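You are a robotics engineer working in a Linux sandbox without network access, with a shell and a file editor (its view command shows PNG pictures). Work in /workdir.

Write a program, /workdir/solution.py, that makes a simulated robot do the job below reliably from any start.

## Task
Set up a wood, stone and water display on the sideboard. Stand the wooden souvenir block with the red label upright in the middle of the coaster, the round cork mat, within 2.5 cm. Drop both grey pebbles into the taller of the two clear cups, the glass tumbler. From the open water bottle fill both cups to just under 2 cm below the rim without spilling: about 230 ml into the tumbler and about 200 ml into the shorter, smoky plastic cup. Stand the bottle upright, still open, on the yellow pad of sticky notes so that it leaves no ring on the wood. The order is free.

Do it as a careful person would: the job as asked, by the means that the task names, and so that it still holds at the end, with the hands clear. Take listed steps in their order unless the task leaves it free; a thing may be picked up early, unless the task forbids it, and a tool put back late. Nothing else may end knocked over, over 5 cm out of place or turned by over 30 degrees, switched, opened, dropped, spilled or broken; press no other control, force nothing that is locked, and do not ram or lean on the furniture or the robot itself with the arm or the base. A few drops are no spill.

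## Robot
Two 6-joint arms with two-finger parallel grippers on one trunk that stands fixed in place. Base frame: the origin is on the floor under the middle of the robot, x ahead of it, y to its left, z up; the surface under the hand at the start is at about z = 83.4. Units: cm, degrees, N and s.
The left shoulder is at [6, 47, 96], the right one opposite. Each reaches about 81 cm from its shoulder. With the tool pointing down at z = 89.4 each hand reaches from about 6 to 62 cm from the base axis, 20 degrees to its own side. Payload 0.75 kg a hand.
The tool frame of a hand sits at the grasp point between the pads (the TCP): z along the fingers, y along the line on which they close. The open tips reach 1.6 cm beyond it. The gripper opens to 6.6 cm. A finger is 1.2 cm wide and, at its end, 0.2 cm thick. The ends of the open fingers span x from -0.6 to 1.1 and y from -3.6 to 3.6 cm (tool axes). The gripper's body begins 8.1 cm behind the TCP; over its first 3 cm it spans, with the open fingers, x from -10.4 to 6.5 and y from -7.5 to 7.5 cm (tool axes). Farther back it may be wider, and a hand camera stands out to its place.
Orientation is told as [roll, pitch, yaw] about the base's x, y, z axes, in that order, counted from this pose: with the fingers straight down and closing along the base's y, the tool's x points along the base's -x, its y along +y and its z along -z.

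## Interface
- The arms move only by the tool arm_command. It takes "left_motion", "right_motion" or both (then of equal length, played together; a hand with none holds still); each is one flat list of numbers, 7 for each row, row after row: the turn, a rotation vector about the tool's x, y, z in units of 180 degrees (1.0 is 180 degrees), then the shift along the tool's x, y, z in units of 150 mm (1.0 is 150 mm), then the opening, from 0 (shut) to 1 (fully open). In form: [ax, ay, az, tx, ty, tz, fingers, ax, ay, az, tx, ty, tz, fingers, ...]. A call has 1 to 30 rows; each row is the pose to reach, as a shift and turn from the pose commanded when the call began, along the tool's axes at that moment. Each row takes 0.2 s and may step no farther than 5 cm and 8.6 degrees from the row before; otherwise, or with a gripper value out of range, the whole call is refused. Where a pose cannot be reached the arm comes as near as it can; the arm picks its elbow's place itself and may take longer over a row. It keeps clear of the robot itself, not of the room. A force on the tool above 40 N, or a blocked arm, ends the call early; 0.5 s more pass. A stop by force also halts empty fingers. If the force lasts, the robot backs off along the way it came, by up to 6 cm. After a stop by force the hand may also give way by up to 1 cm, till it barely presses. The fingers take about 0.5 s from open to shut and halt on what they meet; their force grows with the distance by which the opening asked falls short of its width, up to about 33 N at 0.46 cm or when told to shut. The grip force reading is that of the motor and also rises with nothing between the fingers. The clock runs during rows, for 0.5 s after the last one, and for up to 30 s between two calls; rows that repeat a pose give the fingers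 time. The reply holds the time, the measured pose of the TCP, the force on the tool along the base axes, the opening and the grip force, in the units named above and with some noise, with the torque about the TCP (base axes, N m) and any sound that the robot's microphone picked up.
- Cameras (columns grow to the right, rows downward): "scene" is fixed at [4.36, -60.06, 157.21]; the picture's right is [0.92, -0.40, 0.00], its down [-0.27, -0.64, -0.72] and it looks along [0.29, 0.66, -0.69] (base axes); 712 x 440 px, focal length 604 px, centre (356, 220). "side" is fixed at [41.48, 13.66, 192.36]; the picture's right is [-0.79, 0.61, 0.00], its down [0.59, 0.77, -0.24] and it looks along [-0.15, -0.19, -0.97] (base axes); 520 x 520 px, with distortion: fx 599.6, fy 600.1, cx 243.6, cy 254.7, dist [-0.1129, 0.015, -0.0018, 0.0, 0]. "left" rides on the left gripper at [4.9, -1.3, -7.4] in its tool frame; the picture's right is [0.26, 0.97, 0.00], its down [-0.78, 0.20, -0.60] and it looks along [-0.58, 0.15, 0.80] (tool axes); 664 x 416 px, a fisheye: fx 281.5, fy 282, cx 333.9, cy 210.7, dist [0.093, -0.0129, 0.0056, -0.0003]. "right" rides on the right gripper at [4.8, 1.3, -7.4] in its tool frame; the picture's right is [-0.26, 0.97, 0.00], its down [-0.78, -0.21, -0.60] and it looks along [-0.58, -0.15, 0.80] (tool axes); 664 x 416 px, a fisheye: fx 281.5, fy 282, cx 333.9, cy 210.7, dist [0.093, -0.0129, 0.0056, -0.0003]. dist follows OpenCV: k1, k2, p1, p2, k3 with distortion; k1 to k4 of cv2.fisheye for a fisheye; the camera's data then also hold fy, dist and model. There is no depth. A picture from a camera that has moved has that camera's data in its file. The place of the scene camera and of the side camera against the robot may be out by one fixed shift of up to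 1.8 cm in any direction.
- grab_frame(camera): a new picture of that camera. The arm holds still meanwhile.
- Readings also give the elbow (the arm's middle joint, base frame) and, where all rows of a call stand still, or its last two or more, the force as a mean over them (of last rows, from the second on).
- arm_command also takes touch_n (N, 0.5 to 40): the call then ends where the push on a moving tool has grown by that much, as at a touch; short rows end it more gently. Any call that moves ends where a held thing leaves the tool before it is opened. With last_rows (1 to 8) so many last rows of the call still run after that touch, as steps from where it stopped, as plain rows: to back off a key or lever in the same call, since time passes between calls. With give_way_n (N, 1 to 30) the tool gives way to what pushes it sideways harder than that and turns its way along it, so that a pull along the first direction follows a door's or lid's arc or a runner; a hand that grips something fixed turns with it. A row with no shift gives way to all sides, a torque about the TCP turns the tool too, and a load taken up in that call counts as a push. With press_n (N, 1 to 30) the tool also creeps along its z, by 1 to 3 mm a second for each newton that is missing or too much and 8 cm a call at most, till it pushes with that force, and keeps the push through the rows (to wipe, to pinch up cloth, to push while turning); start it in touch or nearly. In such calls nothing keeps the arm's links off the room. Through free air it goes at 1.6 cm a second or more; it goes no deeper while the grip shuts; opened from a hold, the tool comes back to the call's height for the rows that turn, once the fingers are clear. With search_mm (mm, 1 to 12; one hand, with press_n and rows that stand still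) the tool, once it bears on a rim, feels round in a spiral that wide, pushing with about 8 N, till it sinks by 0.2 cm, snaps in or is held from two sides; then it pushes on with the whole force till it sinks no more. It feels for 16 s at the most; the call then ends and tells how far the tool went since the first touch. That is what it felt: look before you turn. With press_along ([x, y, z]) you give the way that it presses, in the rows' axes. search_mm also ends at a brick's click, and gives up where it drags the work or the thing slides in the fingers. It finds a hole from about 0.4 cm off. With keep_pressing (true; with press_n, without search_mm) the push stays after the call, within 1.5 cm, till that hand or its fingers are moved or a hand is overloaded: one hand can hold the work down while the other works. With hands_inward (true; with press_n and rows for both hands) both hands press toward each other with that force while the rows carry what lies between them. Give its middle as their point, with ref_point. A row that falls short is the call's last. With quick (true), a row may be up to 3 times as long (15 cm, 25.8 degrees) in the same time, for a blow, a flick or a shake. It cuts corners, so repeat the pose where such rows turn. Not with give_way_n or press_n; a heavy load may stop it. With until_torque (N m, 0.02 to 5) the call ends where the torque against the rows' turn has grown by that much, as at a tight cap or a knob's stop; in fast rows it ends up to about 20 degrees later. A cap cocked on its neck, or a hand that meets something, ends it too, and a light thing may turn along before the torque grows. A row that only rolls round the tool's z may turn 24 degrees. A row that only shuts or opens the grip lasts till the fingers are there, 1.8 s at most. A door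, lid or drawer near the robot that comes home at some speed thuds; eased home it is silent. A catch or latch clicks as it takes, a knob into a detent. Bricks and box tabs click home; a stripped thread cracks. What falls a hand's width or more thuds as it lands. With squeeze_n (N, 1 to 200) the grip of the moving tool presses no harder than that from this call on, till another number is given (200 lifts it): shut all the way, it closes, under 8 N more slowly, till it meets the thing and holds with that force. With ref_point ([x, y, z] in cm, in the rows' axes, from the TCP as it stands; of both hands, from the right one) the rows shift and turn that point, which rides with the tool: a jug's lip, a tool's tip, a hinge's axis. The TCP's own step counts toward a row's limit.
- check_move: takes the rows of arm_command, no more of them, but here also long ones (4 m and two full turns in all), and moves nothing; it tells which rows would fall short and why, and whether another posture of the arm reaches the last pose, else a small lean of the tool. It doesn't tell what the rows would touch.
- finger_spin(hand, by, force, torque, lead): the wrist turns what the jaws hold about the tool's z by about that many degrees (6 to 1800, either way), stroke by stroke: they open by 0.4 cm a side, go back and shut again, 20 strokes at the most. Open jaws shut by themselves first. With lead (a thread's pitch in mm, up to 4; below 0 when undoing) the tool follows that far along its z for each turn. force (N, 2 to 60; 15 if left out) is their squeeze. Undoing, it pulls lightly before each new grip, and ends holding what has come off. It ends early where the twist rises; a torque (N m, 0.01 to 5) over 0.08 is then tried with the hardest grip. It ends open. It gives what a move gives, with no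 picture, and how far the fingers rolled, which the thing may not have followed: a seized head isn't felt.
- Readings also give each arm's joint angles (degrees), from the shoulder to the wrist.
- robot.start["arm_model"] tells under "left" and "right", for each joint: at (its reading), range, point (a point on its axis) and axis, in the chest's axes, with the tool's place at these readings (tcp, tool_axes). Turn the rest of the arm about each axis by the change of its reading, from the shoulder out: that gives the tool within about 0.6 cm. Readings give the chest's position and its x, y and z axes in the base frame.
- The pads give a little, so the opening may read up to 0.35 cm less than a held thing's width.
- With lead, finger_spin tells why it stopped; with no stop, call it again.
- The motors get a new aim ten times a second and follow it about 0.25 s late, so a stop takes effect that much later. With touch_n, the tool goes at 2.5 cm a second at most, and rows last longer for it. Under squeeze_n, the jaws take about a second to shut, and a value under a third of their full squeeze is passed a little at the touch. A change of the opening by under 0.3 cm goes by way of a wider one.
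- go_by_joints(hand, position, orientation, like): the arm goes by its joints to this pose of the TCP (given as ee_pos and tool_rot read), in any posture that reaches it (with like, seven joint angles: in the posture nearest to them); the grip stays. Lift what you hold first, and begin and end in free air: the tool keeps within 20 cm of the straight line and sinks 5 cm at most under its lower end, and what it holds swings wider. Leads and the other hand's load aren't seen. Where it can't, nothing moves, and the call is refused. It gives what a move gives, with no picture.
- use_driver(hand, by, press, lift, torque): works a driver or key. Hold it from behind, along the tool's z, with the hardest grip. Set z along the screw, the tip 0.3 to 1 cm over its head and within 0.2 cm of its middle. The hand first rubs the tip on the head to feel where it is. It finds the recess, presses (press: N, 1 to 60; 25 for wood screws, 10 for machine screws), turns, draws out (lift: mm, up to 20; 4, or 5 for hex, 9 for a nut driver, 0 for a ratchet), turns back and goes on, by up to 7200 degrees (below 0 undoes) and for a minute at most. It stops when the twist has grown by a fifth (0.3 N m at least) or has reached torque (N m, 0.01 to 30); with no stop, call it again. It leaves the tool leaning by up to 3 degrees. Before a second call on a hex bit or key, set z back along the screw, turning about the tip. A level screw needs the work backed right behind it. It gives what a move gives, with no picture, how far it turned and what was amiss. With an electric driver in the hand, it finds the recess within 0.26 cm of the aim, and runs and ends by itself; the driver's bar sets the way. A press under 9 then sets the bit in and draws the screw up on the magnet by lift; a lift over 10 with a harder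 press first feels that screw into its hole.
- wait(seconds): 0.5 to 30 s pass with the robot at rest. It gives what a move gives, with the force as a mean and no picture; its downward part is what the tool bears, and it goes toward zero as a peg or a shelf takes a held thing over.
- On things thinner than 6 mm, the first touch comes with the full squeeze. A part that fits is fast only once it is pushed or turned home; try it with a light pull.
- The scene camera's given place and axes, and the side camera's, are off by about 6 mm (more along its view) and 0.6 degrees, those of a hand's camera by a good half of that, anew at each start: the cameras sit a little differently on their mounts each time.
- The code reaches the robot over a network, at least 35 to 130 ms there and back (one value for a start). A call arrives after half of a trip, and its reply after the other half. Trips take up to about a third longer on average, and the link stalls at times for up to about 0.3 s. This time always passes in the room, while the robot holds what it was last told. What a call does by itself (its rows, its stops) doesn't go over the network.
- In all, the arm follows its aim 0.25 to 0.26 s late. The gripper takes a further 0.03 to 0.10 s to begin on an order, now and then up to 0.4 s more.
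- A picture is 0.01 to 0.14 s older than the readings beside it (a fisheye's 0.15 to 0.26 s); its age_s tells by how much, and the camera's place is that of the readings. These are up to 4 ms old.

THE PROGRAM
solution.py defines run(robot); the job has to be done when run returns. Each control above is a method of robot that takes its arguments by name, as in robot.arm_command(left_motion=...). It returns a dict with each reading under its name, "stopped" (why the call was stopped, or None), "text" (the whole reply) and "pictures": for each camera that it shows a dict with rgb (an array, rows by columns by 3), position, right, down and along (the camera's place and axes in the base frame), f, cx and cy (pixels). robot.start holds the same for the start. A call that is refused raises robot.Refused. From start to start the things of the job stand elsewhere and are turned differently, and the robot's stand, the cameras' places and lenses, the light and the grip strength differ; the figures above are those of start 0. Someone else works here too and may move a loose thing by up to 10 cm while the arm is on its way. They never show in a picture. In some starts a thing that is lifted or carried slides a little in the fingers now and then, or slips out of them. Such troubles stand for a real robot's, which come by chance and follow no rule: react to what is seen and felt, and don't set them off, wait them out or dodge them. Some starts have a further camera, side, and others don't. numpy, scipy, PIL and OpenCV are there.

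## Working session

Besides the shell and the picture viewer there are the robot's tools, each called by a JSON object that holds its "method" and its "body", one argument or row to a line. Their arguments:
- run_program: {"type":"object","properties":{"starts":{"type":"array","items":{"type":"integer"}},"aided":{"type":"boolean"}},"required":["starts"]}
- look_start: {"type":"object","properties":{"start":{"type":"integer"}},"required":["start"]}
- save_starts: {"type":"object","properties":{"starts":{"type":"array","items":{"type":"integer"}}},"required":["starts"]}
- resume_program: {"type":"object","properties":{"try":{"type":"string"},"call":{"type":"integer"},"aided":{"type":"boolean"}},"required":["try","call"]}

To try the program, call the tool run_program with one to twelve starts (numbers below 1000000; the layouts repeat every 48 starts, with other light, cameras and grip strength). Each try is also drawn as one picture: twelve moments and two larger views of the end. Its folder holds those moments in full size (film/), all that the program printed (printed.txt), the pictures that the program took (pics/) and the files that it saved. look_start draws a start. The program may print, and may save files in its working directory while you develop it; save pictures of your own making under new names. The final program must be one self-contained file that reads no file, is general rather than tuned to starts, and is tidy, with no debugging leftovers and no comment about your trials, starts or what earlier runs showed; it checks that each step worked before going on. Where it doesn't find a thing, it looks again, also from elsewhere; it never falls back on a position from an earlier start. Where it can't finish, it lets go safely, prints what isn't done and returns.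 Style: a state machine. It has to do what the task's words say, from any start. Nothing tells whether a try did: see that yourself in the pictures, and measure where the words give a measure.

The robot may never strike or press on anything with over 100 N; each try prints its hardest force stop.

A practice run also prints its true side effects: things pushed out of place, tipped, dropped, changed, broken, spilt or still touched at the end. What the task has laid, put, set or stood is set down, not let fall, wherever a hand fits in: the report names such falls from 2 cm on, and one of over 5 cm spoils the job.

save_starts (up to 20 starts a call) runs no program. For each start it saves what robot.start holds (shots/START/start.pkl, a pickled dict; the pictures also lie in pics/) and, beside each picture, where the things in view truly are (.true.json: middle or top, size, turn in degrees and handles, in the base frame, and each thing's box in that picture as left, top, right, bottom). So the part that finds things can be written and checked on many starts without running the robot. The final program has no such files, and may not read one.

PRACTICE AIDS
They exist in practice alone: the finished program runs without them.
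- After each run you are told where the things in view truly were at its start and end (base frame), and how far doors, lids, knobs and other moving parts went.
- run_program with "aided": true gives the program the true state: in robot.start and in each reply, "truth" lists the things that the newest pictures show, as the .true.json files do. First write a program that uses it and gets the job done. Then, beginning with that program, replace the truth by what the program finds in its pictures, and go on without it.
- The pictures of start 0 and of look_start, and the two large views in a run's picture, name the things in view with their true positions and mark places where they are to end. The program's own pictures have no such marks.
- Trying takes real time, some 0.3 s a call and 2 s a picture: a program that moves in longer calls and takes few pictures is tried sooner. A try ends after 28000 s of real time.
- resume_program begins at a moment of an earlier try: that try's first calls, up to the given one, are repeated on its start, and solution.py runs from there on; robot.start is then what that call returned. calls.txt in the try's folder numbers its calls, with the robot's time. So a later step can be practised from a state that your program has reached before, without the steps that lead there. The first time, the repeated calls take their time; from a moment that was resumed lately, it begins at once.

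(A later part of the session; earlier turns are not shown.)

```bash
cd /workdir; cat src/90_job.py
```

```text
# ---------------------------------------------------------------- the job

# Poses high over the sideboard: x, y and z of the TCP, and the tool's heading and dip.
HOMES = {"left": (24, 44, 117, 0, 85), "right": (26, -46, 117, 0, 85)}
SURVEYS = (
    {"right": [(28, -46, 116, 0, 85), (28, -30, 116, 0, 85), (28, -14, 116, 0, 85), (26, -3, 113, 10, 78),
               (36, -13, 114, 0, 85), (37, -26, 115, 0, 88), (36, -41, 115, 0, 88)],
     "left": [(26, 30, 116, 0, 85), (26, 14, 116, 0, 85), (26, 3, 113, -10, 78)]},
    {"right": [(20, -38, 113, 15, 80), (20, -20, 113, 0, 80), (31, -9, 113, -30, 85), (35, -34, 113, 30, 85)],
     "left": [(20, 22, 113, 0, 80), (20, 5, 113, -20, 80), (31, 9, 113, -30, 85)]},
)
PATIENCE, WATCHER_SLACK = 5, 0.045
# Each task's wording, the thing that it moves and the thing that it needs for that.
TASKS = {"block": ("stand the block on the coaster", "block", "coaster"),
         "pebble 1": ("drop one pebble into the tumbler", "pebble 1", "tumbler"),
         "pebble 2": ("drop the other pebble into the tumbler", "pebble 2", "tumbler"),
         "tumbler": ("fill the tumbler", "bottle", "tumbler"),
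         "cup": ("fill the plastic cup", "bottle", "cup"),
         "bottle": ("stand the bottle on the pad", "bottle", "pad")}
# The point of a thing that is to stand on the middle of its support, and how far off it may be.
ANCHORS = {"block": (BLOCK_ANCHOR, 1.5), "bottle": (np.zeros(3), 1.2)}


def pose_of(values):
    return np.array(values[:3], float), tool_axes(*values[3:])


class Job:
    """A state machine: each state is a method that returns the next one."""

    def __init__(self, robot):
        self.robot = robot
        self.left, self.right = self.hands = Hand(robot, "left"), Hand(robot, "right")
        self.scene, self.water = Scene(), Water()
        self.views, self.surveys = [], list(SURVEYS)
        self.tasks, self.task, self.doubted = list(TASKS), None, None
        self.failures = dict.fromkeys([None, *TASKS], 0)
        self.pours = dict.fromkeys(RIMS, 0)
        self.pour_way = self.gauge = None

    def run(self):
        state = self.survey
        while state:
            try:
                state = state()
            except (Trouble, ValueError, self.robot.Refused) as trouble:
                print(f"Trouble: {trouble}.")
                self.failures[self.task] += 1
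                state = self.recover if self.failures[self.task] < 2 * PATIENCE else None
        for task in self.tasks:
            print(f"Not done: {TASKS[task][0]}.")

    # -------------------------------------------------------- means that the states share

    def other(self, hand):
        return self.left if hand is self.right else self.right

    def holder_of(self, name):
        return next((hand for hand in self.hands if hand.load == name), None)

    def standing(self, *without):
        """The places of the things that no hand holds."""
        return self.scene.without(self.left.load, self.right.load, *without)

    def obstacles(self, hand, *without):
        return Obstacles(self.standing(*without), self.other(hand).room, self.doubted)

    def go_home(self, hand):
        home = inverse(hand.side, *pose_of(HOMES[hand.side]), 1)[0]
        if not hand.load and np.abs(hand.target - home).max() > 0.15:
            hand.travel(home, self.obstacles(hand))

    def uncovered(self, view, name):
        """A view for finding a thing, without what is being carried and, for a flat thing, what may stand over it."""
        flat = SHAPES[kind_of(name)].middle[2] < 1
        for cover in ("block", "bottle", "tumbler"):
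            holder = self.holder_of(cover)
            if cover != name and (holder or (flat and cover in self.scene.places)):
                view = view.hiding(cover, *(holder.held_pose() if holder else self.scene.frame(cover)))
        return view

    def find(self, name, tries=(0, 13, 13, 20, 30)):
        """Look for a thing from one place after another, each time within a reach. Gives the views, if it is found."""
        views, places = [], self.standing() | {name: self.scene.places[name]}
        for reach in tries:
            eyes = [view.camera.place for view in views]
            options = [(viewpoint(hand, name, places, self.other(hand).room, [70, 60, 80, 50, 40], [30, 36, 42, 49, 55],
                                  eyes, self.doubted), hand) for hand in self.hands if hand.load not in LOAD_BALLS]
            choice, hand = min(options, key=lambda option: option[0].cost)
            if not hand.load:
                hand.set_fingers(FULL_OPENING)
            hand.travel(choice.or_trouble(f"look for the {name}").joints[0], self.obstacles(hand))
            views.append(hand.look())
            if reach and self.scene.refind(name, [self.uncovered(view, name) for view in views], reach, len(views) < 4):
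                return views
        return None

    def confirm(self, name, view, slack=0.0):
        """A thing's origin and axes in a view. It is trouble if it is not where the move was planned for.

        slack: so much difference for each cm of range is put down to the seeing hand, if the other one is to act.
        """
        seen, known = self.scene.spot(name, self.uncovered(view, name)), self.scene.frame(name)[0]
        slack *= np.linalg.norm(view.camera.place - known)
        if seen is None or flat_distance(seen[0], known) > 2.2 + slack / 2:
            self.doubted = name
            raise Trouble(f"the {name} is not where it was")
        share = 1 - slack / max(flat_distance(seen[0], known), slack, 0.01)
        self.scene.put(name, known + share * (seen[0] - known), seen[1])
        return seen

    def watch_pose(self, hand, name, room):
        """A pose from which a hand sees a thing while the other arm fills a room."""
        return viewpoint(hand, name, self.standing(), np.vstack([room, self.other(hand).room]),
                         [52, 45, 60, 36], [22, 26, 30, 35, 40, 46, 52])

    def post(self, hand, choice, name):
        hand.set_fingers(FULL_OPENING)
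        if np.abs(choice.or_trouble(f"watch the {name}").joints[0] - hand.target).max() > 0.01:
            hand.travel(choice.joints[0], self.obstacles(hand))

    def carry(self, hand, place, axes, step=2.0, swing=5.0):
        """Take the held thing to a tool pose. The other arm goes home if it is in the way."""
        path = hand.route_to(hand.solve(place, axes), Obstacles(self.standing(), vague=self.doubted))
        if (Obstacles({}, self.other(hand).room).distance(hand.body.centres(path)) - hand.body.radii).min() < 3.0:
            self.go_home(self.other(hand))
        hand.follow(path, step, swing)

    def hover(self, hand, choice):
        """Bring the held thing over its support, and look at both. Gives the middle of the support's top."""
        watcher, (support, height) = self.other(hand), SUPPORTS[hand.load]
        self.carry(hand, choice.places[0] + HOVER * UP, choice.axes[0])
        hand.settle(0.4)
        room = Body(hand.side, FULL_OPENING).room(choice.joints)
        self.post(watcher, self.watch_pose(watcher, support, room), support)
        view = watcher.look()
        self.confirm(support, view, WATCHER_SLACK)
        hand.check_grip(view if hand.load == "block" else hand.look())
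        return on_table(self.scene.places[support], height)

    def set_down(self, hand, origin, axes, way_out):
        """Stand the held thing at a pose, let go and leave by steps from there."""
        name, (place, tool) = hand.load, hand.tool_for(origin, axes)
        hand.touch_down(place, tool, 2.4)
        self.scene.put(name, *hand.held_pose())
        hand.way_out = [(hand.pose[0] + step, tool) for step in way_out]
        hand.release()
        hand.back_out()

    def tip(self, tilt, swing):
        """Tilt the bottle over the cup, and reckon what runs out meanwhile."""
        hand, name = self.right, self.task
        tilts = np.linspace(tilt_of(hand.goal[1] @ hand.grip[1]), tilt, 8)[1:]
        before, then = hand.tilt, hand.time
        hand.catch_up(0.5)
        hand.follow(hand.solve(*pouring_poses(hand.grip, name, self.scene.places[name], self.pour_way, tilts)), swing=swing)
        self.water.run(name, (before, hand.tilt), hand.time - then)

    def pebble_is_in(self, view=None):
        """Whether a view from above shows one more pebble in the tumbler than have been dropped before."""
        if not view:
            eye = viewpoint(self.right, "tumbler", self.standing(), self.left.room, [85, 75], [20, 24, 28])
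            self.post(self.right, eye, "tumbler")
        still_out = sum(kind_of(task) == "pebble" for task in self.tasks)
        return self.scene.pebbles_inside(view or self.right.look()) > 2 - still_out

    def read_level(self, calm):
        scores = self.gauge.scores(self.left.look(still=False), Body("right", self.right.width).room(self.right.joints))
        self.water.weigh(self.task, self.gauge.levels, scores, calm)

    # -------------------------------------------------------- states that look and decide

    def survey(self):
        """Photograph the sideboard from above with both hands, calibrate the arms and find the things."""
        self.views = self.views or [hand.view_of(self.robot.start["pictures"][hand.side]) for hand in self.hands]
        poses = self.surveys.pop(0)
        self.left.line(*pose_of(HOMES["left"]))
        for hand in (self.right, self.left):
            for values in poses[hand.side]:
                hand.line(*pose_of(values))
                self.views.append(hand.look())
            hand.line(*pose_of(HOMES[hand.side]))
        for hand, offsets in zip(self.hands, calibrate_arms(self.views).values()):
            hand.target, hand.offsets = hand.target + offsets - hand.offsets, offsets
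        self.scene.survey(self.views)
        missing = [name for name in (*NEEDED, "chest", "wall") if name not in self.scene.places]
        if missing:
            print(f"Not seen: {', '.join(missing)}.")
        return self.survey if missing and self.surveys else self.choose

    def choose(self):
        """Take up the next task that is open and has not failed too often."""
        self.task = next((task for task in self.tasks if self.failures[task] < PATIENCE
                          and all(name in self.scene.places for name in TASKS[task][1:])), None)
        thing = self.task and TASKS[self.task][1]
        if any(hand.load not in (None, thing) for hand in self.hands):
            self.task = None
            return self.put_back
        if not self.task:
            return self.finish
        if not self.holder_of(thing):
            return {"block": self.pick_block, "pebble": self.pick_pebble, "bottle": self.pick_bottle}[kind_of(thing)]
        return {"block": self.place_block, "pebble": self.drop_pebble, "tumbler": self.aim_bottle,
                "cup": self.aim_bottle, "bottle": self.place_bottle}[kind_of(self.task)]

    def recover(self):
        """Come to a safe pose after trouble, and look for what is not where it was thought to be."""
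        for hand in self.hands:
            if hand.load and not hand.holds:
                self.doubted, hand.way_out = hand.load, []
                self.scene.put(hand.load, *hand.held_pose())
                hand.release()
            if hand.load == "bottle" and hand.tilt > POUR_TILTS[0] + 5 and self.task in RIMS:
                self.tip(POUR_TILTS[0], 6.0)
            if not hand.load and hand.opening == 0:
                hand.set_fingers(PEBBLE_OPENING if kind_of(self.task or "block") == "pebble" else FULL_OPENING)
            hand.back_out()
            if self.doubted or hand.halted:
                hand.rise(29.0 if self.doubted == "bottle" else 22.0, Obstacles(self.standing(self.doubted),
                                                                               self.other(hand).room))
            if hand.halted and hand.load not in LOAD_BALLS:
                hand.take_posture(hand.target)
        if self.doubted and self.failures[self.task] < PATIENCE and not self.find(self.doubted):
            if kind_of(self.doubted) != "pebble" or not self.pebble_is_in():
                raise Trouble(f"the {self.doubted} is not to be seen")
            self.tasks.remove(self.doubted)
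            del self.scene.places[self.doubted]
        self.doubted = None
        return self.survey if self.surveys and not self.scene.places else self.choose

    def check_stand(self):
        """See that the thing that was set down stands on the middle of its support."""
        name = self.task
        support, (anchor, tolerance) = SUPPORTS[name][0], ANCHORS[name]
        views = self.find(name)
        if not views:
            raise Trouble(f"the {name} is not to be seen")
        if not any(self.scene.spot(support, self.uncovered(view, support)) for view in views):
            self.find(support, (0, 13))
        origin, axes = self.scene.frame(name)
        if flat_distance(origin + axes @ anchor, self.scene.places[support]) > tolerance:
            raise Trouble(f"the {name} is not in the middle of the {support}")
        self.tasks.remove(name)
        return self.choose

    def put_back(self):
        """Return a held thing to where it was taken from, to give it up or to take it anew."""
        hand = self.left if self.left.load else self.right
        frame = self.scene.frame(hand.load)
        place, tool = hand.tool_for(*frame)
        self.carry(hand, place + HOVER * UP, tool)
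        self.set_down(hand, *frame, [back - place for back, _ in hand.way_in])
        return self.choose

    def finish(self):
        for hand in self.hands:
            self.go_home(hand)

    # -------------------------------------------------------- the block

    def pick_block(self):
        pose, spot = self.scene.places["block"], on_table(self.scene.places["coaster"], COASTER_HEIGHT)
        obstacles = Obstacles(self.scene.without("block", "coaster"))
        choice, hand = min(((block_pick(hand, pose, spot, obstacles), hand) for hand in self.hands),
                           key=lambda option: option[0].cost)
        choice.or_trouble("grasp the block")
        self.go_home(self.other(hand))
        hand.set_fingers(FULL_OPENING)
        hand.travel(choice.joints[0], self.obstacles(hand))
        for back in (4.5, 0.0):
            origin, axes = self.confirm("block", hand.look())
            place, tool, width, _ = (column[choice.values] for column in block_grasps(self.scene.places["block"]))
            place = place + (origin[2] - TABLE) * UP
            hand.way_out = [(place - STAND_OFF * tool[:, 2], tool)]
            hand.line(place - back * tool[:, 2], tool, step=1.5)
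            hand.settle()
        hand.grasp("block", origin, axes, (width - 0.7, width + 0.7), 200)
        hand.shift(HOVER * UP, step=1.0)
        hand.settle(0.5)
        return self.place_block

    def place_block(self):
        hand = self.holder_of("block")
        yaw = np.radians(heading_of(hand.held_pose()[1][:, 0]))
        choice = block_set_down(hand, hand.grip, on_table(self.scene.places["coaster"], COASTER_HEIGHT), yaw,
                                Obstacles(self.standing("coaster")), (hand.bend,))
        if not choice.has_room:
            self.failures["block"] += 1
            return self.put_back
        middle, axes = self.hover(hand, choice), about(2, choice.values)
        self.set_down(hand, middle - axes @ BLOCK_ANCHOR, axes, choice.places[1:] - choice.places[0])
        return self.check_stand

    # -------------------------------------------------------- the pebbles

    def pick_pebble(self):
        hand, name = self.right, self.task
        choice = pebble_pick(hand, self.scene.places[name], Obstacles(self.scene.without(name)))
        if choice.cost > 30 and "bottle" in self.tasks and self.failures["bottle"] < PATIENCE and "pad" in self.scene.places:
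            if pebble_pick(hand, self.scene.places[name], Obstacles(self.scene.without(name, "bottle"))).cost < 30:
                self.tasks.sort(key=lambda task: task != "bottle")
                return self.choose
        choice.or_trouble("grasp the pebble")
        self.go_home(self.left)
        hand.set_fingers(PEBBLE_OPENING)
        hand.travel(choice.joints[0], self.obstacles(hand))
        tool = choice.axes[0]
        for _ in range(2):
            origin, axes = self.confirm(name, hand.look())
            off, near, _, place, _ = pebble_way(origin, tool)
            hand.way_out = [(near, tool), (off, tool)]
            hand.line(near, tool, step=1.5)
            hand.settle(0.3, 2)
        hand.touch_down(place, tool, 0.8)
        hand.ease()
        hand.grasp(name, origin, axes, (1.0, 3.2), 30)
        hand.shift(HOVER * UP, step=1.0)
        return self.drop_pebble

    def drop_pebble(self):
        hand, name = self.right, self.task
        choice = pebble_drop(hand, self.scene.places["tumbler"], Obstacles(self.standing("tumbler")))
        self.carry(hand, choice.or_trouble("reach into the tumbler").places[0], choice.axes[0], swing=7.0)
        tool = choice.axes[0]
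        for back in (3.5, 0.0):
            origin = self.confirm("tumbler", hand.look())[0]
            place = origin + (TUMBLER_RIM[0] - 0.8) * UP - tool @ [0.45, 0, 0]
            hand.way_out = [(place - STAND_OFF * tool[:, 2], tool)]
            hand.line(place - back * tool[:, 2], tool, step=1.2)
            hand.settle(0.3)
        hand.release()
        self.scene.put(name, origin, np.eye(3))
        hand.back_out()
        return self.check_pebble

    def check_pebble(self):
        """See the pebble in the tumbler, or else make sure that it does not lie beside it."""
        name = self.task
        if not self.pebble_is_in(self.right.look()) and self.find(name, (0, 0, 13)):
            raise Trouble("the pebble fell beside the tumbler")
        del self.scene.places[name]
        self.tasks.remove(name)
        return self.choose

    # -------------------------------------------------------- the bottle

    def bottle_pick(self):
        """The grasp that suits the bottle's place and all that is still to be done with it."""
        places, obstacles, options = self.scene.places, Obstacles(self.scene.without("bottle")), []
        for dip, bend in itertools.product((10, 20), (1, -1)):
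            grip = bottle_grip(dip)
            later = [pour_choice(grip, name, places[name], obstacles, bend)
                     for name in RIMS if name in self.tasks and name in places]
            if "pad" in places:
                later.append(bottle_stand(grip, on_table(places["pad"], PAD_HEIGHT), obstacles, bend))
            ahead = sum(choice.costs_from(STAND_YAWS) for choice in later)
            options.append(bottle_stand(grip, self.scene.frame("bottle")[0], obstacles, bend, np.minimum(ahead / 2, 60)))
        return min(options, key=lambda choice: choice.cost).or_trouble("grasp the bottle")

    def pick_bottle(self):
        """The fingers hardly span the bottle, so they come in at its cone and slide down."""
        hand, choice = self.right, self.bottle_pick()
        self.go_home(self.left)
        hand.set_fingers(FULL_OPENING)
        hand.travel(choice.joints[-1], self.obstacles(hand))
        tool, outward = choice.axes[0], unit(choice.places[2] - choice.places[1])
        for back, height in ((4.5, CONE_HEIGHT), (0.0, CONE_HEIGHT), (0.0, 14.5)):
            origin, axes = self.confirm("bottle", hand.look())
            cone = origin + CONE_HEIGHT * axes[:, 2]
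            hand.way_out = [(cone + back * outward, tool), (cone + STAND_OFF * outward, tool)]
            hand.line(origin + height * axes[:, 2] + back * outward, tool, step=1.2)
            hand.settle(0.4 if back else 0.12)
        hand.line(origin + GRASP_HEIGHT * axes[:, 2], step=0.5)
        hand.settle(0.2, 2)
        if "bottle" not in self.tasks:
            self.tasks.append("bottle")
        axes = axes @ about(2, choice.values - self.scene.places["bottle"][2])
        self.scene.put("bottle", origin, axes)
        hand.grasp("bottle", origin, axes, (5.4, 6.4), 200)
        hand.shift(HOVER * UP, step=0.8)
        hand.settle(0.5)
        return self.choose

    def aim_bottle(self):
        """Bring the bottle's lip over a cup, from a side that leaves the other hand a good view of the level."""
        hand, name, others = self.right, self.task, self.standing()
        hand.check_grip(hand.look())
        options = []
        for _ in range(4):
            ways = [choice.values[0] for choice, _ in options]
            choice = pour_choice(hand.grip, name, others[name], Obstacles(others), hand.bend, ways, hand.heading)
            options.append((choice, self.watch_pose(self.left, name, hand.body.room(choice.joints[[0, 2, 4, 5]]))))
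        choice, eye = min(options, key=lambda option: option[0].cost + option[1].cost)
        self.pour_way = choice.or_trouble(f"pour into the {name}").values
        self.post(self.left, eye, name)
        self.confirm(name, self.left.look(), WATCHER_SLACK)
        self.carry(hand, choice.places[0], choice.axes[0], step=1.5, swing=3.5)
        hand.settle(0.4)
        hand.check_grip(hand.look())
        self.post(self.left, eye, name)
        view = self.left.look()
        self.gauge = Gauge(name, view, *self.confirm(name, view, WATCHER_SLACK))
        self.water.doubt_tilt()
        return self.pour

    def pour(self):
        """Keep a thin stream running, which dwindles as the level nears its mark.

        A ruffled surface may deceive, so a long pour ends short of the mark, for a look at the calm water.
        """
        hand, name, water = self.right, self.task, self.water
        short = PAUSE_SHORT if water.missing(name) > 2 * PAUSE_SHORT else 0.0
        self.pours[name] += 1
        self.tip(max(water.tilt_for(1.5) - 2, POUR_TILTS[0]), 3.0)
        for count in range(1, 61):
            missing = water.missing(name) - short
            if missing < 3:
                break
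            self.tip(min(water.tilt_for(np.clip(missing / 3, 5.5, 15)), hand.tilt + 2.5), 8.0)
            if count % (3 if missing > 70 else 2) == 0 and water.running(name) and water.missing(name) > short + 8:
                self.read_level(calm=False)
        self.tip(hand.tilt - 14, 8.0)
        self.tip(POUR_TILTS[0], 4.0)
        return self.check_level

    def check_level(self):
        """Read the level once the water is calm, and top the cup up if it is short and the bottle is not empty."""
        name, water = self.task, self.water
        self.right.rest(0.9)
        self.read_level(calm=True)
        if water.missing(name) > 7 and self.pours[name] < PATIENCE and np.median(water.content) > 5:
            return self.pour
        if abs(water.missing(name)) < 20:
            self.tasks.remove(name)
        else:
            print(f"The {name} has {-water.missing(name):+.0f} ml against its mark.")
            self.failures[name] = PATIENCE
        return self.choose

    def place_bottle(self):
        hand = self.right
        choice = bottle_stand(hand.grip, on_table(self.scene.places["pad"], PAD_HEIGHT), Obstacles(self.standing()),
                              hand.bend, turning(STAND_YAWS, hand.heading)).or_trouble("stand the bottle on the pad")
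        middle = self.hover(hand, choice)
        self.set_down(hand, middle, about(2, choice.values), choice.places[1:] - choice.places[0])
        return self.check_stand


def run(robot):
    Job(robot).run()
```

```bash
cd /workdir; cat src/00_head.py src/55_scene.py src/60_hand.py
```

```text
"""Set up the wood, stone and water display on the sideboard.

All lengths are in cm and all places in the robot's base frame.
"""
import copy
import itertools

import cv2
import numpy as np
from scipy.optimize import least_squares
from scipy.sparse.csgraph import dijkstra
from scipy.spatial.transform import Rotation

TABLE, TABLE_DEPTH = 83.4, 33.0
AHEAD, UP = np.array([1.0, 0.0, 0.0]), np.array([0.0, 0.0, 1.0])
TOOL_DOWN = np.diag([-1.0, 1.0, -1.0])
FULL_OPENING = 6.6
CHANCE = np.random.default_rng(0)


# ---------------------------------------------------------------- geometry

def unit(v):
    v = np.asarray(v, float)
    return v / (np.linalg.norm(v, axis=-1, keepdims=True) + 1e-12)


def turn(rotvec):
    """Rotation matrices of rotation vectors (radians)."""
    return Rotation.from_rotvec(np.array(rotvec, float)).as_matrix()


def turn_of(matrix):
    """Rotation vectors (radians) of rotation matrices."""
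    return Rotation.from_matrix(matrix).as_rotvec()


def heading_vector(degrees):
    return np.array([np.cos(np.radians(degrees)), np.sin(np.radians(degrees)), 0.0])


def heading_of(v):
    return float(np.degrees(np.arctan2(v[1], v[0])))


def tilt_of(axes):
    return float(np.degrees(np.arccos(min(axes[2, 2], 1.0))))


def tool_axes(heading, dip, roll=0.0):
    """Axes of a tool that points to a heading, dips below the level and is rolled about itself."""
    angles = np.stack(np.broadcast_arrays(heading, 90.0 + np.asarray(dip), roll), -1)
    return Rotation.from_euler("ZYZ", angles, degrees=True).as_matrix()


def on_table(xy, height=0.0):
    return np.insert(np.asarray(xy, float)[..., :2], 2, TABLE + height, axis=-1)


def flat_distance(a, b):
    return float(np.hypot(a[0] - b[0], a[1] - b[1]))


def polyline(corners, spacing, closed=False):
    """Points and tangents along the straight pieces between corners."""
    corners = np.asarray(corners, float)
    if closed:
        corners = np.vstack([corners, corners[:1]])
    points, tangents = [], []
    for a, b in zip(corners[:-1], corners[1:]):
        count = max(2, int(round(np.linalg.norm(b - a) / spacing)))
        points.append(a + (b - a) * ((np.arange(count) + 0.5) / count)[:, None])
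        tangents.append(np.tile(unit(b - a), (count, 1)))
    return np.vstack(points), np.vstack(tangents)


def circle(radius, height, count):
    """Points and tangents of a level circle round the z axis."""
    a = (np.arange(count) + 0.5) * 2 * np.pi / count
    return (np.c_[radius * np.cos(a), radius * np.sin(a), np.full(count, float(height))],
            np.c_[-np.sin(a), np.cos(a), np.zeros(count)])


def joined(*parts):
    return tuple(np.concatenate(column, axis=-2) for column in zip(*parts))


# ---------------------------------------------------------------- where the things are

FOOTPRINTS = {"coaster": 5.0, "block": 2.5, "trophy": 3.0, "chest": 4.0, "bottle": 3.2, "tumbler": 3.4, "cup": 3.2,
              "pad": 3.8, "lid": 1.6, "pebble": 1.1}
LEAST_LIKENESS = {"coaster": 0.5, "block": 0.42, "trophy": 0.3, "chest": 0.47, "bottle": 0.3, "tumbler": 0.28,
                  "cup": 0.28, "pad": 0.5, "lid": 0.4, "pebble": 0.35, "wall": 0.2, "lamp": 0.3}
LEAST_CLOSE_LIKENESS = {"coaster": 0.4, "block": 0.39, "bottle": 0.4, "tumbler": 0.4, "cup": 0.31, "pad": 0.4,
                        "pebble": 0.42}
SUPPORTS = {"block": ("coaster", COASTER_HEIGHT), "bottle": ("pad", PAD_HEIGHT)}
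NEEDED = ("coaster", "block", "bottle", "tumbler", "cup", "pad", "pebble 1", "pebble 2")
SURVEY_ORDER = ("coaster", "block", "trophy", "chest", "bottle", "tumbler", "cup", "pad", "lid", "pebble 1", "pebble 2")
STANDING_DOUBT = (0.012, 0.3, 0.6, 0.08)


class Scene:
    """The things' poses on the sideboard, as far as the pictures have told."""

    def __init__(self):
        self.places = {}

    def without(self, *names):
        return {name: pose for name, pose in self.places.items() if name not in names}

    def base_of(self, name, pose):
        """How high over the sideboard a thing stands at a pose."""
        support, height = SUPPORTS.get(name, (None, 0.0))
        return height if support in self.places and flat_distance(pose, self.places[support]) < 3.5 else 0.0

    def frame(self, name):
        pose = self.places[name]
        return on_table(pose, self.base_of(name, pose)), about(2, pose[2])

    def candidates(self, name, views, places, yaw=None):
        """Likeness and pose of what looks like a thing near these places and overlaps no other thing."""
        kind = kind_of(name)
        stacked = [each for thing, (support, _) in SUPPORTS.items() if name in (thing, support) for each in (thing, support)]
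        others = Obstacles(self.without(name, *stacked))

        def has_room(xy):
            return (others.distance(on_table(xy, 0.2)) > FOOTPRINTS[kind] - 0.9) & (xy[:, 0] > others.front - 1.5)

        found = search(SHAPES[kind], views, places[has_room(places)], 6, yaw)
        return [(score, pose) for score, pose in found if score > LEAST_LIKENESS[kind] and has_room(pose[None, :2])[0]]

    def survey(self, views):
        """Find everything afresh, the plainest things first."""
        self.places = {}
        self.find_along("wall", views, grid(np.arange(40, 90, 0.25), [-25.0]))
        area = grid(np.arange(20, self.places.get("wall", [76])[0], 0.6), np.arange(-62, 50, 0.6))
        for name in SURVEY_ORDER:
            found = self.candidates(name, views, area)
            if found:
                self.places[name] = found[0][1]
            if found and name == "bottle":
                views = [view.hiding(name, *self.frame(name)) for view in views]
        if "wall" in self.places:
            rightmost = min(pose[1] for pose in self.places.values())
            self.find_along("lamp", views, grid(self.places["wall"][0] - np.arange(9, 4, -0.5), np.arange(rightmost - 3, -85, -0.3)))

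    def find_along(self, name, views, places):
        """Put a fixture at the first of these places that looks nearly as much like it as any."""
        poses = np.c_[places, np.zeros(len(places))]
        scores = SHAPES[name].likeness(views, poses, 0.3)
        if scores.max() > LEAST_LIKENESS[name]:
            self.places[name] = poses[np.argmax(scores > 0.78 * scores.max())]

    def around(self, name, reach):
        steps = grid(span(reach, 0.6), span(reach, 0.6))
        return self.places[name][:2] + steps[np.hypot(*steps.T) <= reach]

    def put(self, name, origin, axes):
        self.places[name] = np.r_[origin[:2], np.radians(heading_of(axes[:, 0]))]

    def refind(self, name, views, reach, unturned=False):
        """Look for a thing in views within reach of where it was. Tells whether it was found."""
        pose, found = self.places[name], []
        yaw = pose[2] if unturned and name == "block" else None
        for base in {0.0, self.base_of(name, pose)}:
            raised = [view.within(on_table([0, 0], base), np.eye(3)) for view in views]
            found += self.candidates(name, raised, self.around(name, reach), yaw)
        if found:
            self.places[name] = max(found, key=lambda entry: entry[0])[1]
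        return bool(found)

    def spot(self, name, view):
        """A thing's origin and axes as a hand sees them, if the view shows it about where it should be."""
        shape, (origin, axes) = SHAPES[kind_of(name)], self.frame(name)
        steps = span(7.2 if shape.period else 2.4, 0.3)
        frames = [(origin + lift * UP, axes) for lift in (span(0.9, 0.3) if name == "bottle" else [0.0])]
        score, *frame = best_fit(shape, view, frames, grid(steps, steps, shape.wobble[::2]), view.tcp, STANDING_DOUBT)
        return frame if score > LEAST_CLOSE_LIKENESS[kind_of(name)] else None

    def pebbles_inside(self, view):
        """How many pebbles a view from above shows on the tumbler's bottom."""
        origin, axes = self.spot("tumbler", view) or self.frame("tumbler")
        views = [view.within(origin + INSIDES["tumbler"][0][0] * UP, axes)]
        poses = grid(span(2.7, 0.15), span(2.7, 0.15), SHAPES["pebble"].wobble)
        poses = poses[np.hypot(poses[:, 0], poses[:, 1]) < 2.7]
        scores = SHAPES["pebble"].likeness(views, poses, 0.1)
        return int((scores[peaks(poses[:, :2], scores, 1.6, 2)] > 0.4).sum())
# ---------------------------------------------------------------- a hand

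HELD_DOUBT = (0.03, 0.4, 0.1, 0.02)


def reading_axes(angles):
    return Rotation.from_euler("xyz", angles, degrees=True).as_matrix() @ TOOL_DOWN


def lengths_along(places, axes, step, swing):
    """The running length of a row of poses, in steps of so many cm or degrees."""
    turns = np.degrees(np.linalg.norm(turn_of(axes[1:] @ np.swapaxes(axes[:-1], 1, 2)), axis=1))
    return np.r_[0, np.cumsum(np.maximum(np.linalg.norm(np.diff(places, axis=0), axis=1) / step, turns / swing) + 1e-6)]


class Hand:
    """One arm, moved by its true joint angles: the readings plus the offsets that the survey finds."""

    def __init__(self, robot, side):
        self.robot, self.side = robot, side
        self.offsets = np.zeros(6)
        self.note(robot.start)
        self.aim = self.readings.copy()
        self.target = self.readings.copy()
        self.opening = FULL_OPENING
        self.load, self.grip, self.held_width = None, None, 0.0
        self.way_out, self.way_in, self.halted = [], [], False
        camera, axes = Camera(robot.start["pictures"][side]), reading_axes(robot.start[side + "_tool_rot"])
        self.told_mount = camera.posed(axes.T @ (camera.place - robot.start[side + "_ee_pos"]), axes.T @ camera.axes)
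        self.mount = calibrate_mount(self.told_mount, robot.start["pictures"][side]["rgb"])

    def note(self, reply):
        self.time = float(reply["t"])
        self.readings = np.radians(np.delete(reply[self.side + "_joint angles"], 2))
        self.width = float(reply[self.side + "_grip_width"])
        self.force = np.array(reply[self.side + "_wrist_force"], float)

    @property
    def joints(self):
        return self.readings + self.offsets

    @property
    def bend(self):
        return 1 if self.joints[4] > 0 else -1

    @property
    def pose(self):
        return forward(self.side, self.joints)[:2]

    @property
    def goal(self):
        return forward(self.side, self.target)[:2]

    @property
    def heading(self):
        return heading_of(self.goal[1][:, 2])

    @property
    def body(self):
        return Body(self.side, self.width, placed_balls(self.load, *self.grip) if self.load else NO_BALLS)

    @property
    def room(self):
        return self.body.room(self.joints)

    def grasp(self, name, origin, axes, width, force):
        """Shut the fingers on a thing at a pose, which should leave them within a range of widths."""
        self.set_fingers(0.0, squeeze_n=force)
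        if not width[0] < self.width < width[1]:
            raise Trouble(f"the fingers found no hold on the {name}")
        tcp, tool = self.pose
        self.load, self.grip, self.held_width = name, (tool.T @ (origin - tcp), tool.T @ axes), self.width
        self.way_in, self.way_out = self.way_out, []

    def release(self):
        """Open the fingers, from a pebble only a little, as they may be inside the tumbler."""
        opening = FULL_OPENING if self.load in LOAD_BALLS else self.held_width + 1.0
        self.load = None
        self.set_fingers(opening)

    @property
    def holds(self):
        return self.load is not None and self.width > 0.6 * self.held_width

    def tool_for(self, origin, axes):
        """The tool poses that bring the held thing to these poses."""
        tool = axes @ self.grip[1].T
        return origin - tool @ self.grip[0], tool

    def held_pose(self):
        tcp, tool = self.pose
        return tcp + tool @ self.grip[0], tool @ self.grip[1]

    @property
    def tilt(self):
        return tilt_of(self.held_pose()[1])

    def check_grip(self, view):
        """Learn from a view how the held thing has slid in the fingers. The other hand's tells only a large swing."""
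        own = view.side == self.side
        tcp, tool = (view.tcp, view.tool) if own else self.pose
        origin, axes = tcp + tool @ self.grip[0], tool @ self.grip[1]
        frames = [(tcp + swing @ (origin - tcp - slide * axes[:, 2]), swing @ axes)
                  for swing in turn(span(0.28, 0.07)[:, None] * tool[:, 1]) for slide in np.arange(-0.8, 2.5, 0.4)]
        poses = grid(span(1.2, 0.3), span(1.2, 0.3), [0.0])
        score, origin, axes = best_fit(SHAPES[self.load], view, frames, poses, tcp, HELD_DOUBT)
        swing = turn_of(tool.T @ axes @ self.grip[1].T)[1]
        if score > LEAST_CLOSE_LIKENESS[self.load] and own:
            self.grip = tool.T @ (origin - tcp), tool.T @ axes
        elif score > LEAST_CLOSE_LIKENESS[self.load] and abs(swing) > 0.15:
            self.grip = about(1, swing) @ self.grip[0], about(1, swing) @ self.grip[1]

    def command(self, aims, **options):
        """One call through these joint aims."""
        place, axes, _ = forward(self.side, self.aim)
        places, turns, _ = forward(self.side, aims)
        rows = np.c_[turn_of(axes.T @ turns) / np.pi, (places - place) @ axes / 15,
                     np.full(len(aims), self.opening / FULL_OPENING)]
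        reply = self.robot.arm_command(**{self.side + "_motion": rows.ravel().tolist()}, **options)
        self.note(reply)
        self.aim = aims[-1]
        stop = reply["stopped"] or ("a pose was out of reach" if "out of reach" in reply["text"] else None)
        if stop:
            self.aim, self.target, self.halted = self.readings.copy(), self.joints, True
            raise Trouble(f"the {self.side} arm stopped: {stop}")
        if self.load and not self.holds:
            raise Trouble(f"the {self.load} slipped out of the fingers")

    def follow(self, path, step=4.5, swing=8.0, keep_trim=True):
        """Move smoothly along true joint angles by at most so many cm and degrees a row."""
        trim = self.aim - self.target + self.offsets
        path = np.vstack([self.target, path])
        fading = np.ones(len(path)) if keep_trim else np.linspace(1, 0, len(path))
        aims = path - self.offsets + trim * fading[:, None]
        length = lengths_along(*forward(self.side, aims)[:2], step, swing)
        calls = int(np.ceil(1.4 * length[-1] / 28))
        rows = int(np.ceil(1.4 * length[-1] / calls))
        time = np.arange(1, rows + 1) / rows
        eased = time - 0.35 * np.sin(2 * np.pi * time) / (2 * np.pi)
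        for call in range(calls):
            marks = (call + eased) / calls * length[-1]
            self.target = np.array([np.interp(marks[-1], length, joint) for joint in path.T])
            self.command(np.array([np.interp(marks, length, joint) for joint in aims.T]).T)

    def solve(self, place, axes):
        joints, spare = inverse(self.side, place, axes, self.bend)
        if spare.min() < -3:
            raise Trouble(f"the {self.side} arm cannot reach there")
        return joints

    def line(self, place, axes=None, **pace):
        """Move the tool straight to a pose."""
        start, start_axes = self.goal
        share = np.linspace(0, 1, 21)[1:, None]
        turns = turn(share * turn_of((start_axes if axes is None else axes) @ start_axes.T))
        self.follow(self.solve(start + share * (place - start), turns @ start_axes), **pace)

    def shift(self, by, **pace):
        self.line(self.goal[0] + by, **pace)

    def catch_up(self, share):
        """Let the next move make up for a share of what the soft joints trail behind their target."""
        self.target = self.target + share * np.clip(self.joints - self.target, -0.04, 0.04)

    def settle(self, within=0.2, tries=4):
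        target, (goal, goal_axes) = self.target, self.goal
        for _ in range(tries):
            place, axes = self.pose
            if np.linalg.norm(place - goal) < within and np.linalg.norm(turn_of(axes @ goal_axes.T)) < within / 14:
                break
            self.catch_up(0.8)
            self.follow(target[None], step=0.8)

    def touch_down(self, place, axes, early):
        """Lower the tool until its fingertips or its load bear lightly, at a place or up to so much above it.

        The joints' friction also holds the tool for a while, so a halt well above the place has to last longer.
        """
        self.line(place + (early + 0.4) * UP, axes, step=1.0)
        friction, height, stuck = max(self.force[2], 7.0), early, 0.0
        self.settle(0.3, 2)
        while height > -4.0:
            before = np.array([self.pose[0][2], forward(self.side, self.aim)[0][2]])
            self.catch_up(0.3)
            self.line(place + height * UP, axes)
            sunk, pushed = before - [self.pose[0][2], forward(self.side, self.aim)[0][2]]
            stuck = 0.0 if sunk > 0.6 * pushed else stuck + pushed - sunk
            enough = np.interp(self.pose[0][2] - place[2], [0.6, 1.6], [0.7, 2.8])
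            if (stuck > enough and self.force[2] > 7.5) or (stuck > 0.2 and self.force[2] > friction + 9):
                self.shift(min(stuck, 1.6) * UP)
                return
            height -= 0.25 if stuck else 0.4
        raise Trouble(f"the {self.side} hand found nothing to bear on")

    def ease(self):
        """Take the push off the fingertips, which the joints' friction keeps up, so that they can slide."""
        for _ in range(3):
            if self.force[2] > 1.0:
                self.shift(0.3 * UP)

    def rise(self, height, obstacles):
        """Go straight up to a height over the sideboard, or as far as the arm and the room allow."""
        place, axes = self.goal
        places = place + np.arange(1.0, TABLE + height - place[2])[:, None] * UP
        if len(places):
            joints, spare = inverse(self.side, places, np.broadcast_to(axes, places.shape + (3,)), self.bend)
            floor = min(obstacles.gap(self.body, self.target), 2.0) - 0.3
            fine = np.cumprod((spare > 3) & (obstacles.gap(self.body, joints) > floor)).astype(bool)
            if fine.any():
                self.follow(joints[fine], step=2.0)

    def back_out(self):
        while self.way_out:
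            self.line(*self.way_out.pop(0), step=1.5)

    def travel(self, joints, obstacles):
        """Take the empty hand to a posture by a clear way."""
        same_bend = joints[4] * self.bend > 0

        def solve(q):
            return q, np.minimum(spare_of(q), np.degrees(q[..., 4] * self.bend - 0.15) if same_bend else 90.0)

        path = Route(self.body, obstacles, (self.target, joints), solve, np.radians([14, 14, 14, 16, 20, 20]),
                     laden=False).path()
        straight = np.flatnonzero(np.abs(path[:, 4]) < 0.2)
        if not same_bend:
            first, last = max(straight[0] - 1, 0), min(straight[-1] + 1, len(path) - 1)
            self.follow(path[:first + 1], keep_trim=False)
            self.take_posture(path[last])
            path = path[last:]
        self.follow(path, keep_trim=False)

    def take_posture(self, joints):
        """Go by the joints: this passes the straight wrist, which rows cannot, and makes the commanded pose known."""
        aim = joints - self.offsets
        place, axes, _ = forward(self.side, aim)
        reply = self.robot.go_by_joints(
            hand=self.side, position=place.tolist(), like=np.insert(np.degrees(aim), 2, 0.0).tolist(),
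            orientation=Rotation.from_matrix(axes @ TOOL_DOWN).as_euler("xyz", degrees=True).tolist())
        self.note(reply)
        if reply["stopped"] or np.abs(self.readings - aim).max() > 0.15:
            self.aim, self.target, self.halted = self.readings.copy(), self.joints, True
            raise Trouble(f"the {self.side} arm did not take its posture")
        self.aim, self.target, self.halted = aim, joints, False

    def route_to(self, joints, obstacles):
        """A clear and low way for the held thing to a posture, which tilts it no further than it is at either end."""
        def state_of(q):
            tcp, tool, _ = forward(self.side, q)
            thing = tool @ self.grip[1]
            lean = np.cross(UP, thing[:, 2])
            tilt = unit(lean) * np.arctan2(np.linalg.norm(lean), thing[2, 2])
            yaw = np.radians(heading_of((turn(-tilt) @ thing)[:, 0]))
            return np.r_[tcp, (tilt @ about(2, yaw))[:2], yaw]

        def solve(states):
            tilts = turn((states[..., 3:] * [1, 1, 0]).reshape(-1, 3)).reshape(states.shape[:-1] + (3, 3))
            return inverse(self.side, states[..., :3], about(2, states[..., 5]) @ tilts @ self.grip[1].T, self.bend)

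        start = end = state_of(self.target)
        for between in np.linspace(self.target, joints, 12):
            last, end = end, state_of(between)
            end[5] = last[5] + (end[5] - last[5] + np.pi) % (2 * np.pi) - np.pi
        return Route(self.body, obstacles, (start, end), solve, np.array([5, 5, 5, 0, 0, 0.25]), laden=True).path()

    def set_fingers(self, opening, **options):
        """Open or shut the fingers and wait until they are at rest."""
        if opening != self.opening:
            self.opening, before = opening, -1.0
            while abs(self.width - before) > 0.06 and abs(self.width - opening) > 0.1:
                before = self.width
                self.command(np.array([self.aim] * 2), **options)

    def rest(self, seconds):
        self.command(np.array([self.aim] * max(round((seconds - 0.5) / 0.2), 1)))

    def look(self, still=True):
        """A picture, by default after the arm has come to rest."""
        if still:
            self.rest(0.7)
        return self.view_of(self.robot.grab_frame(camera=self.side)["pictures"][self.side])

    def view_of(self, picture):
        camera = Camera(picture)
        tool = camera.axes @ self.told_mount.axes.T
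        readings = inverse(self.side, camera.place - tool @ self.told_mount.place, tool, self.bend)[0]
        mask = finger_mask(self.mount, self.width, 4)
        view = View(self.side, readings, self.mount, np.ascontiguousarray(picture["rgb"]), mask)
        view.locate(self.offsets)
        return view
```

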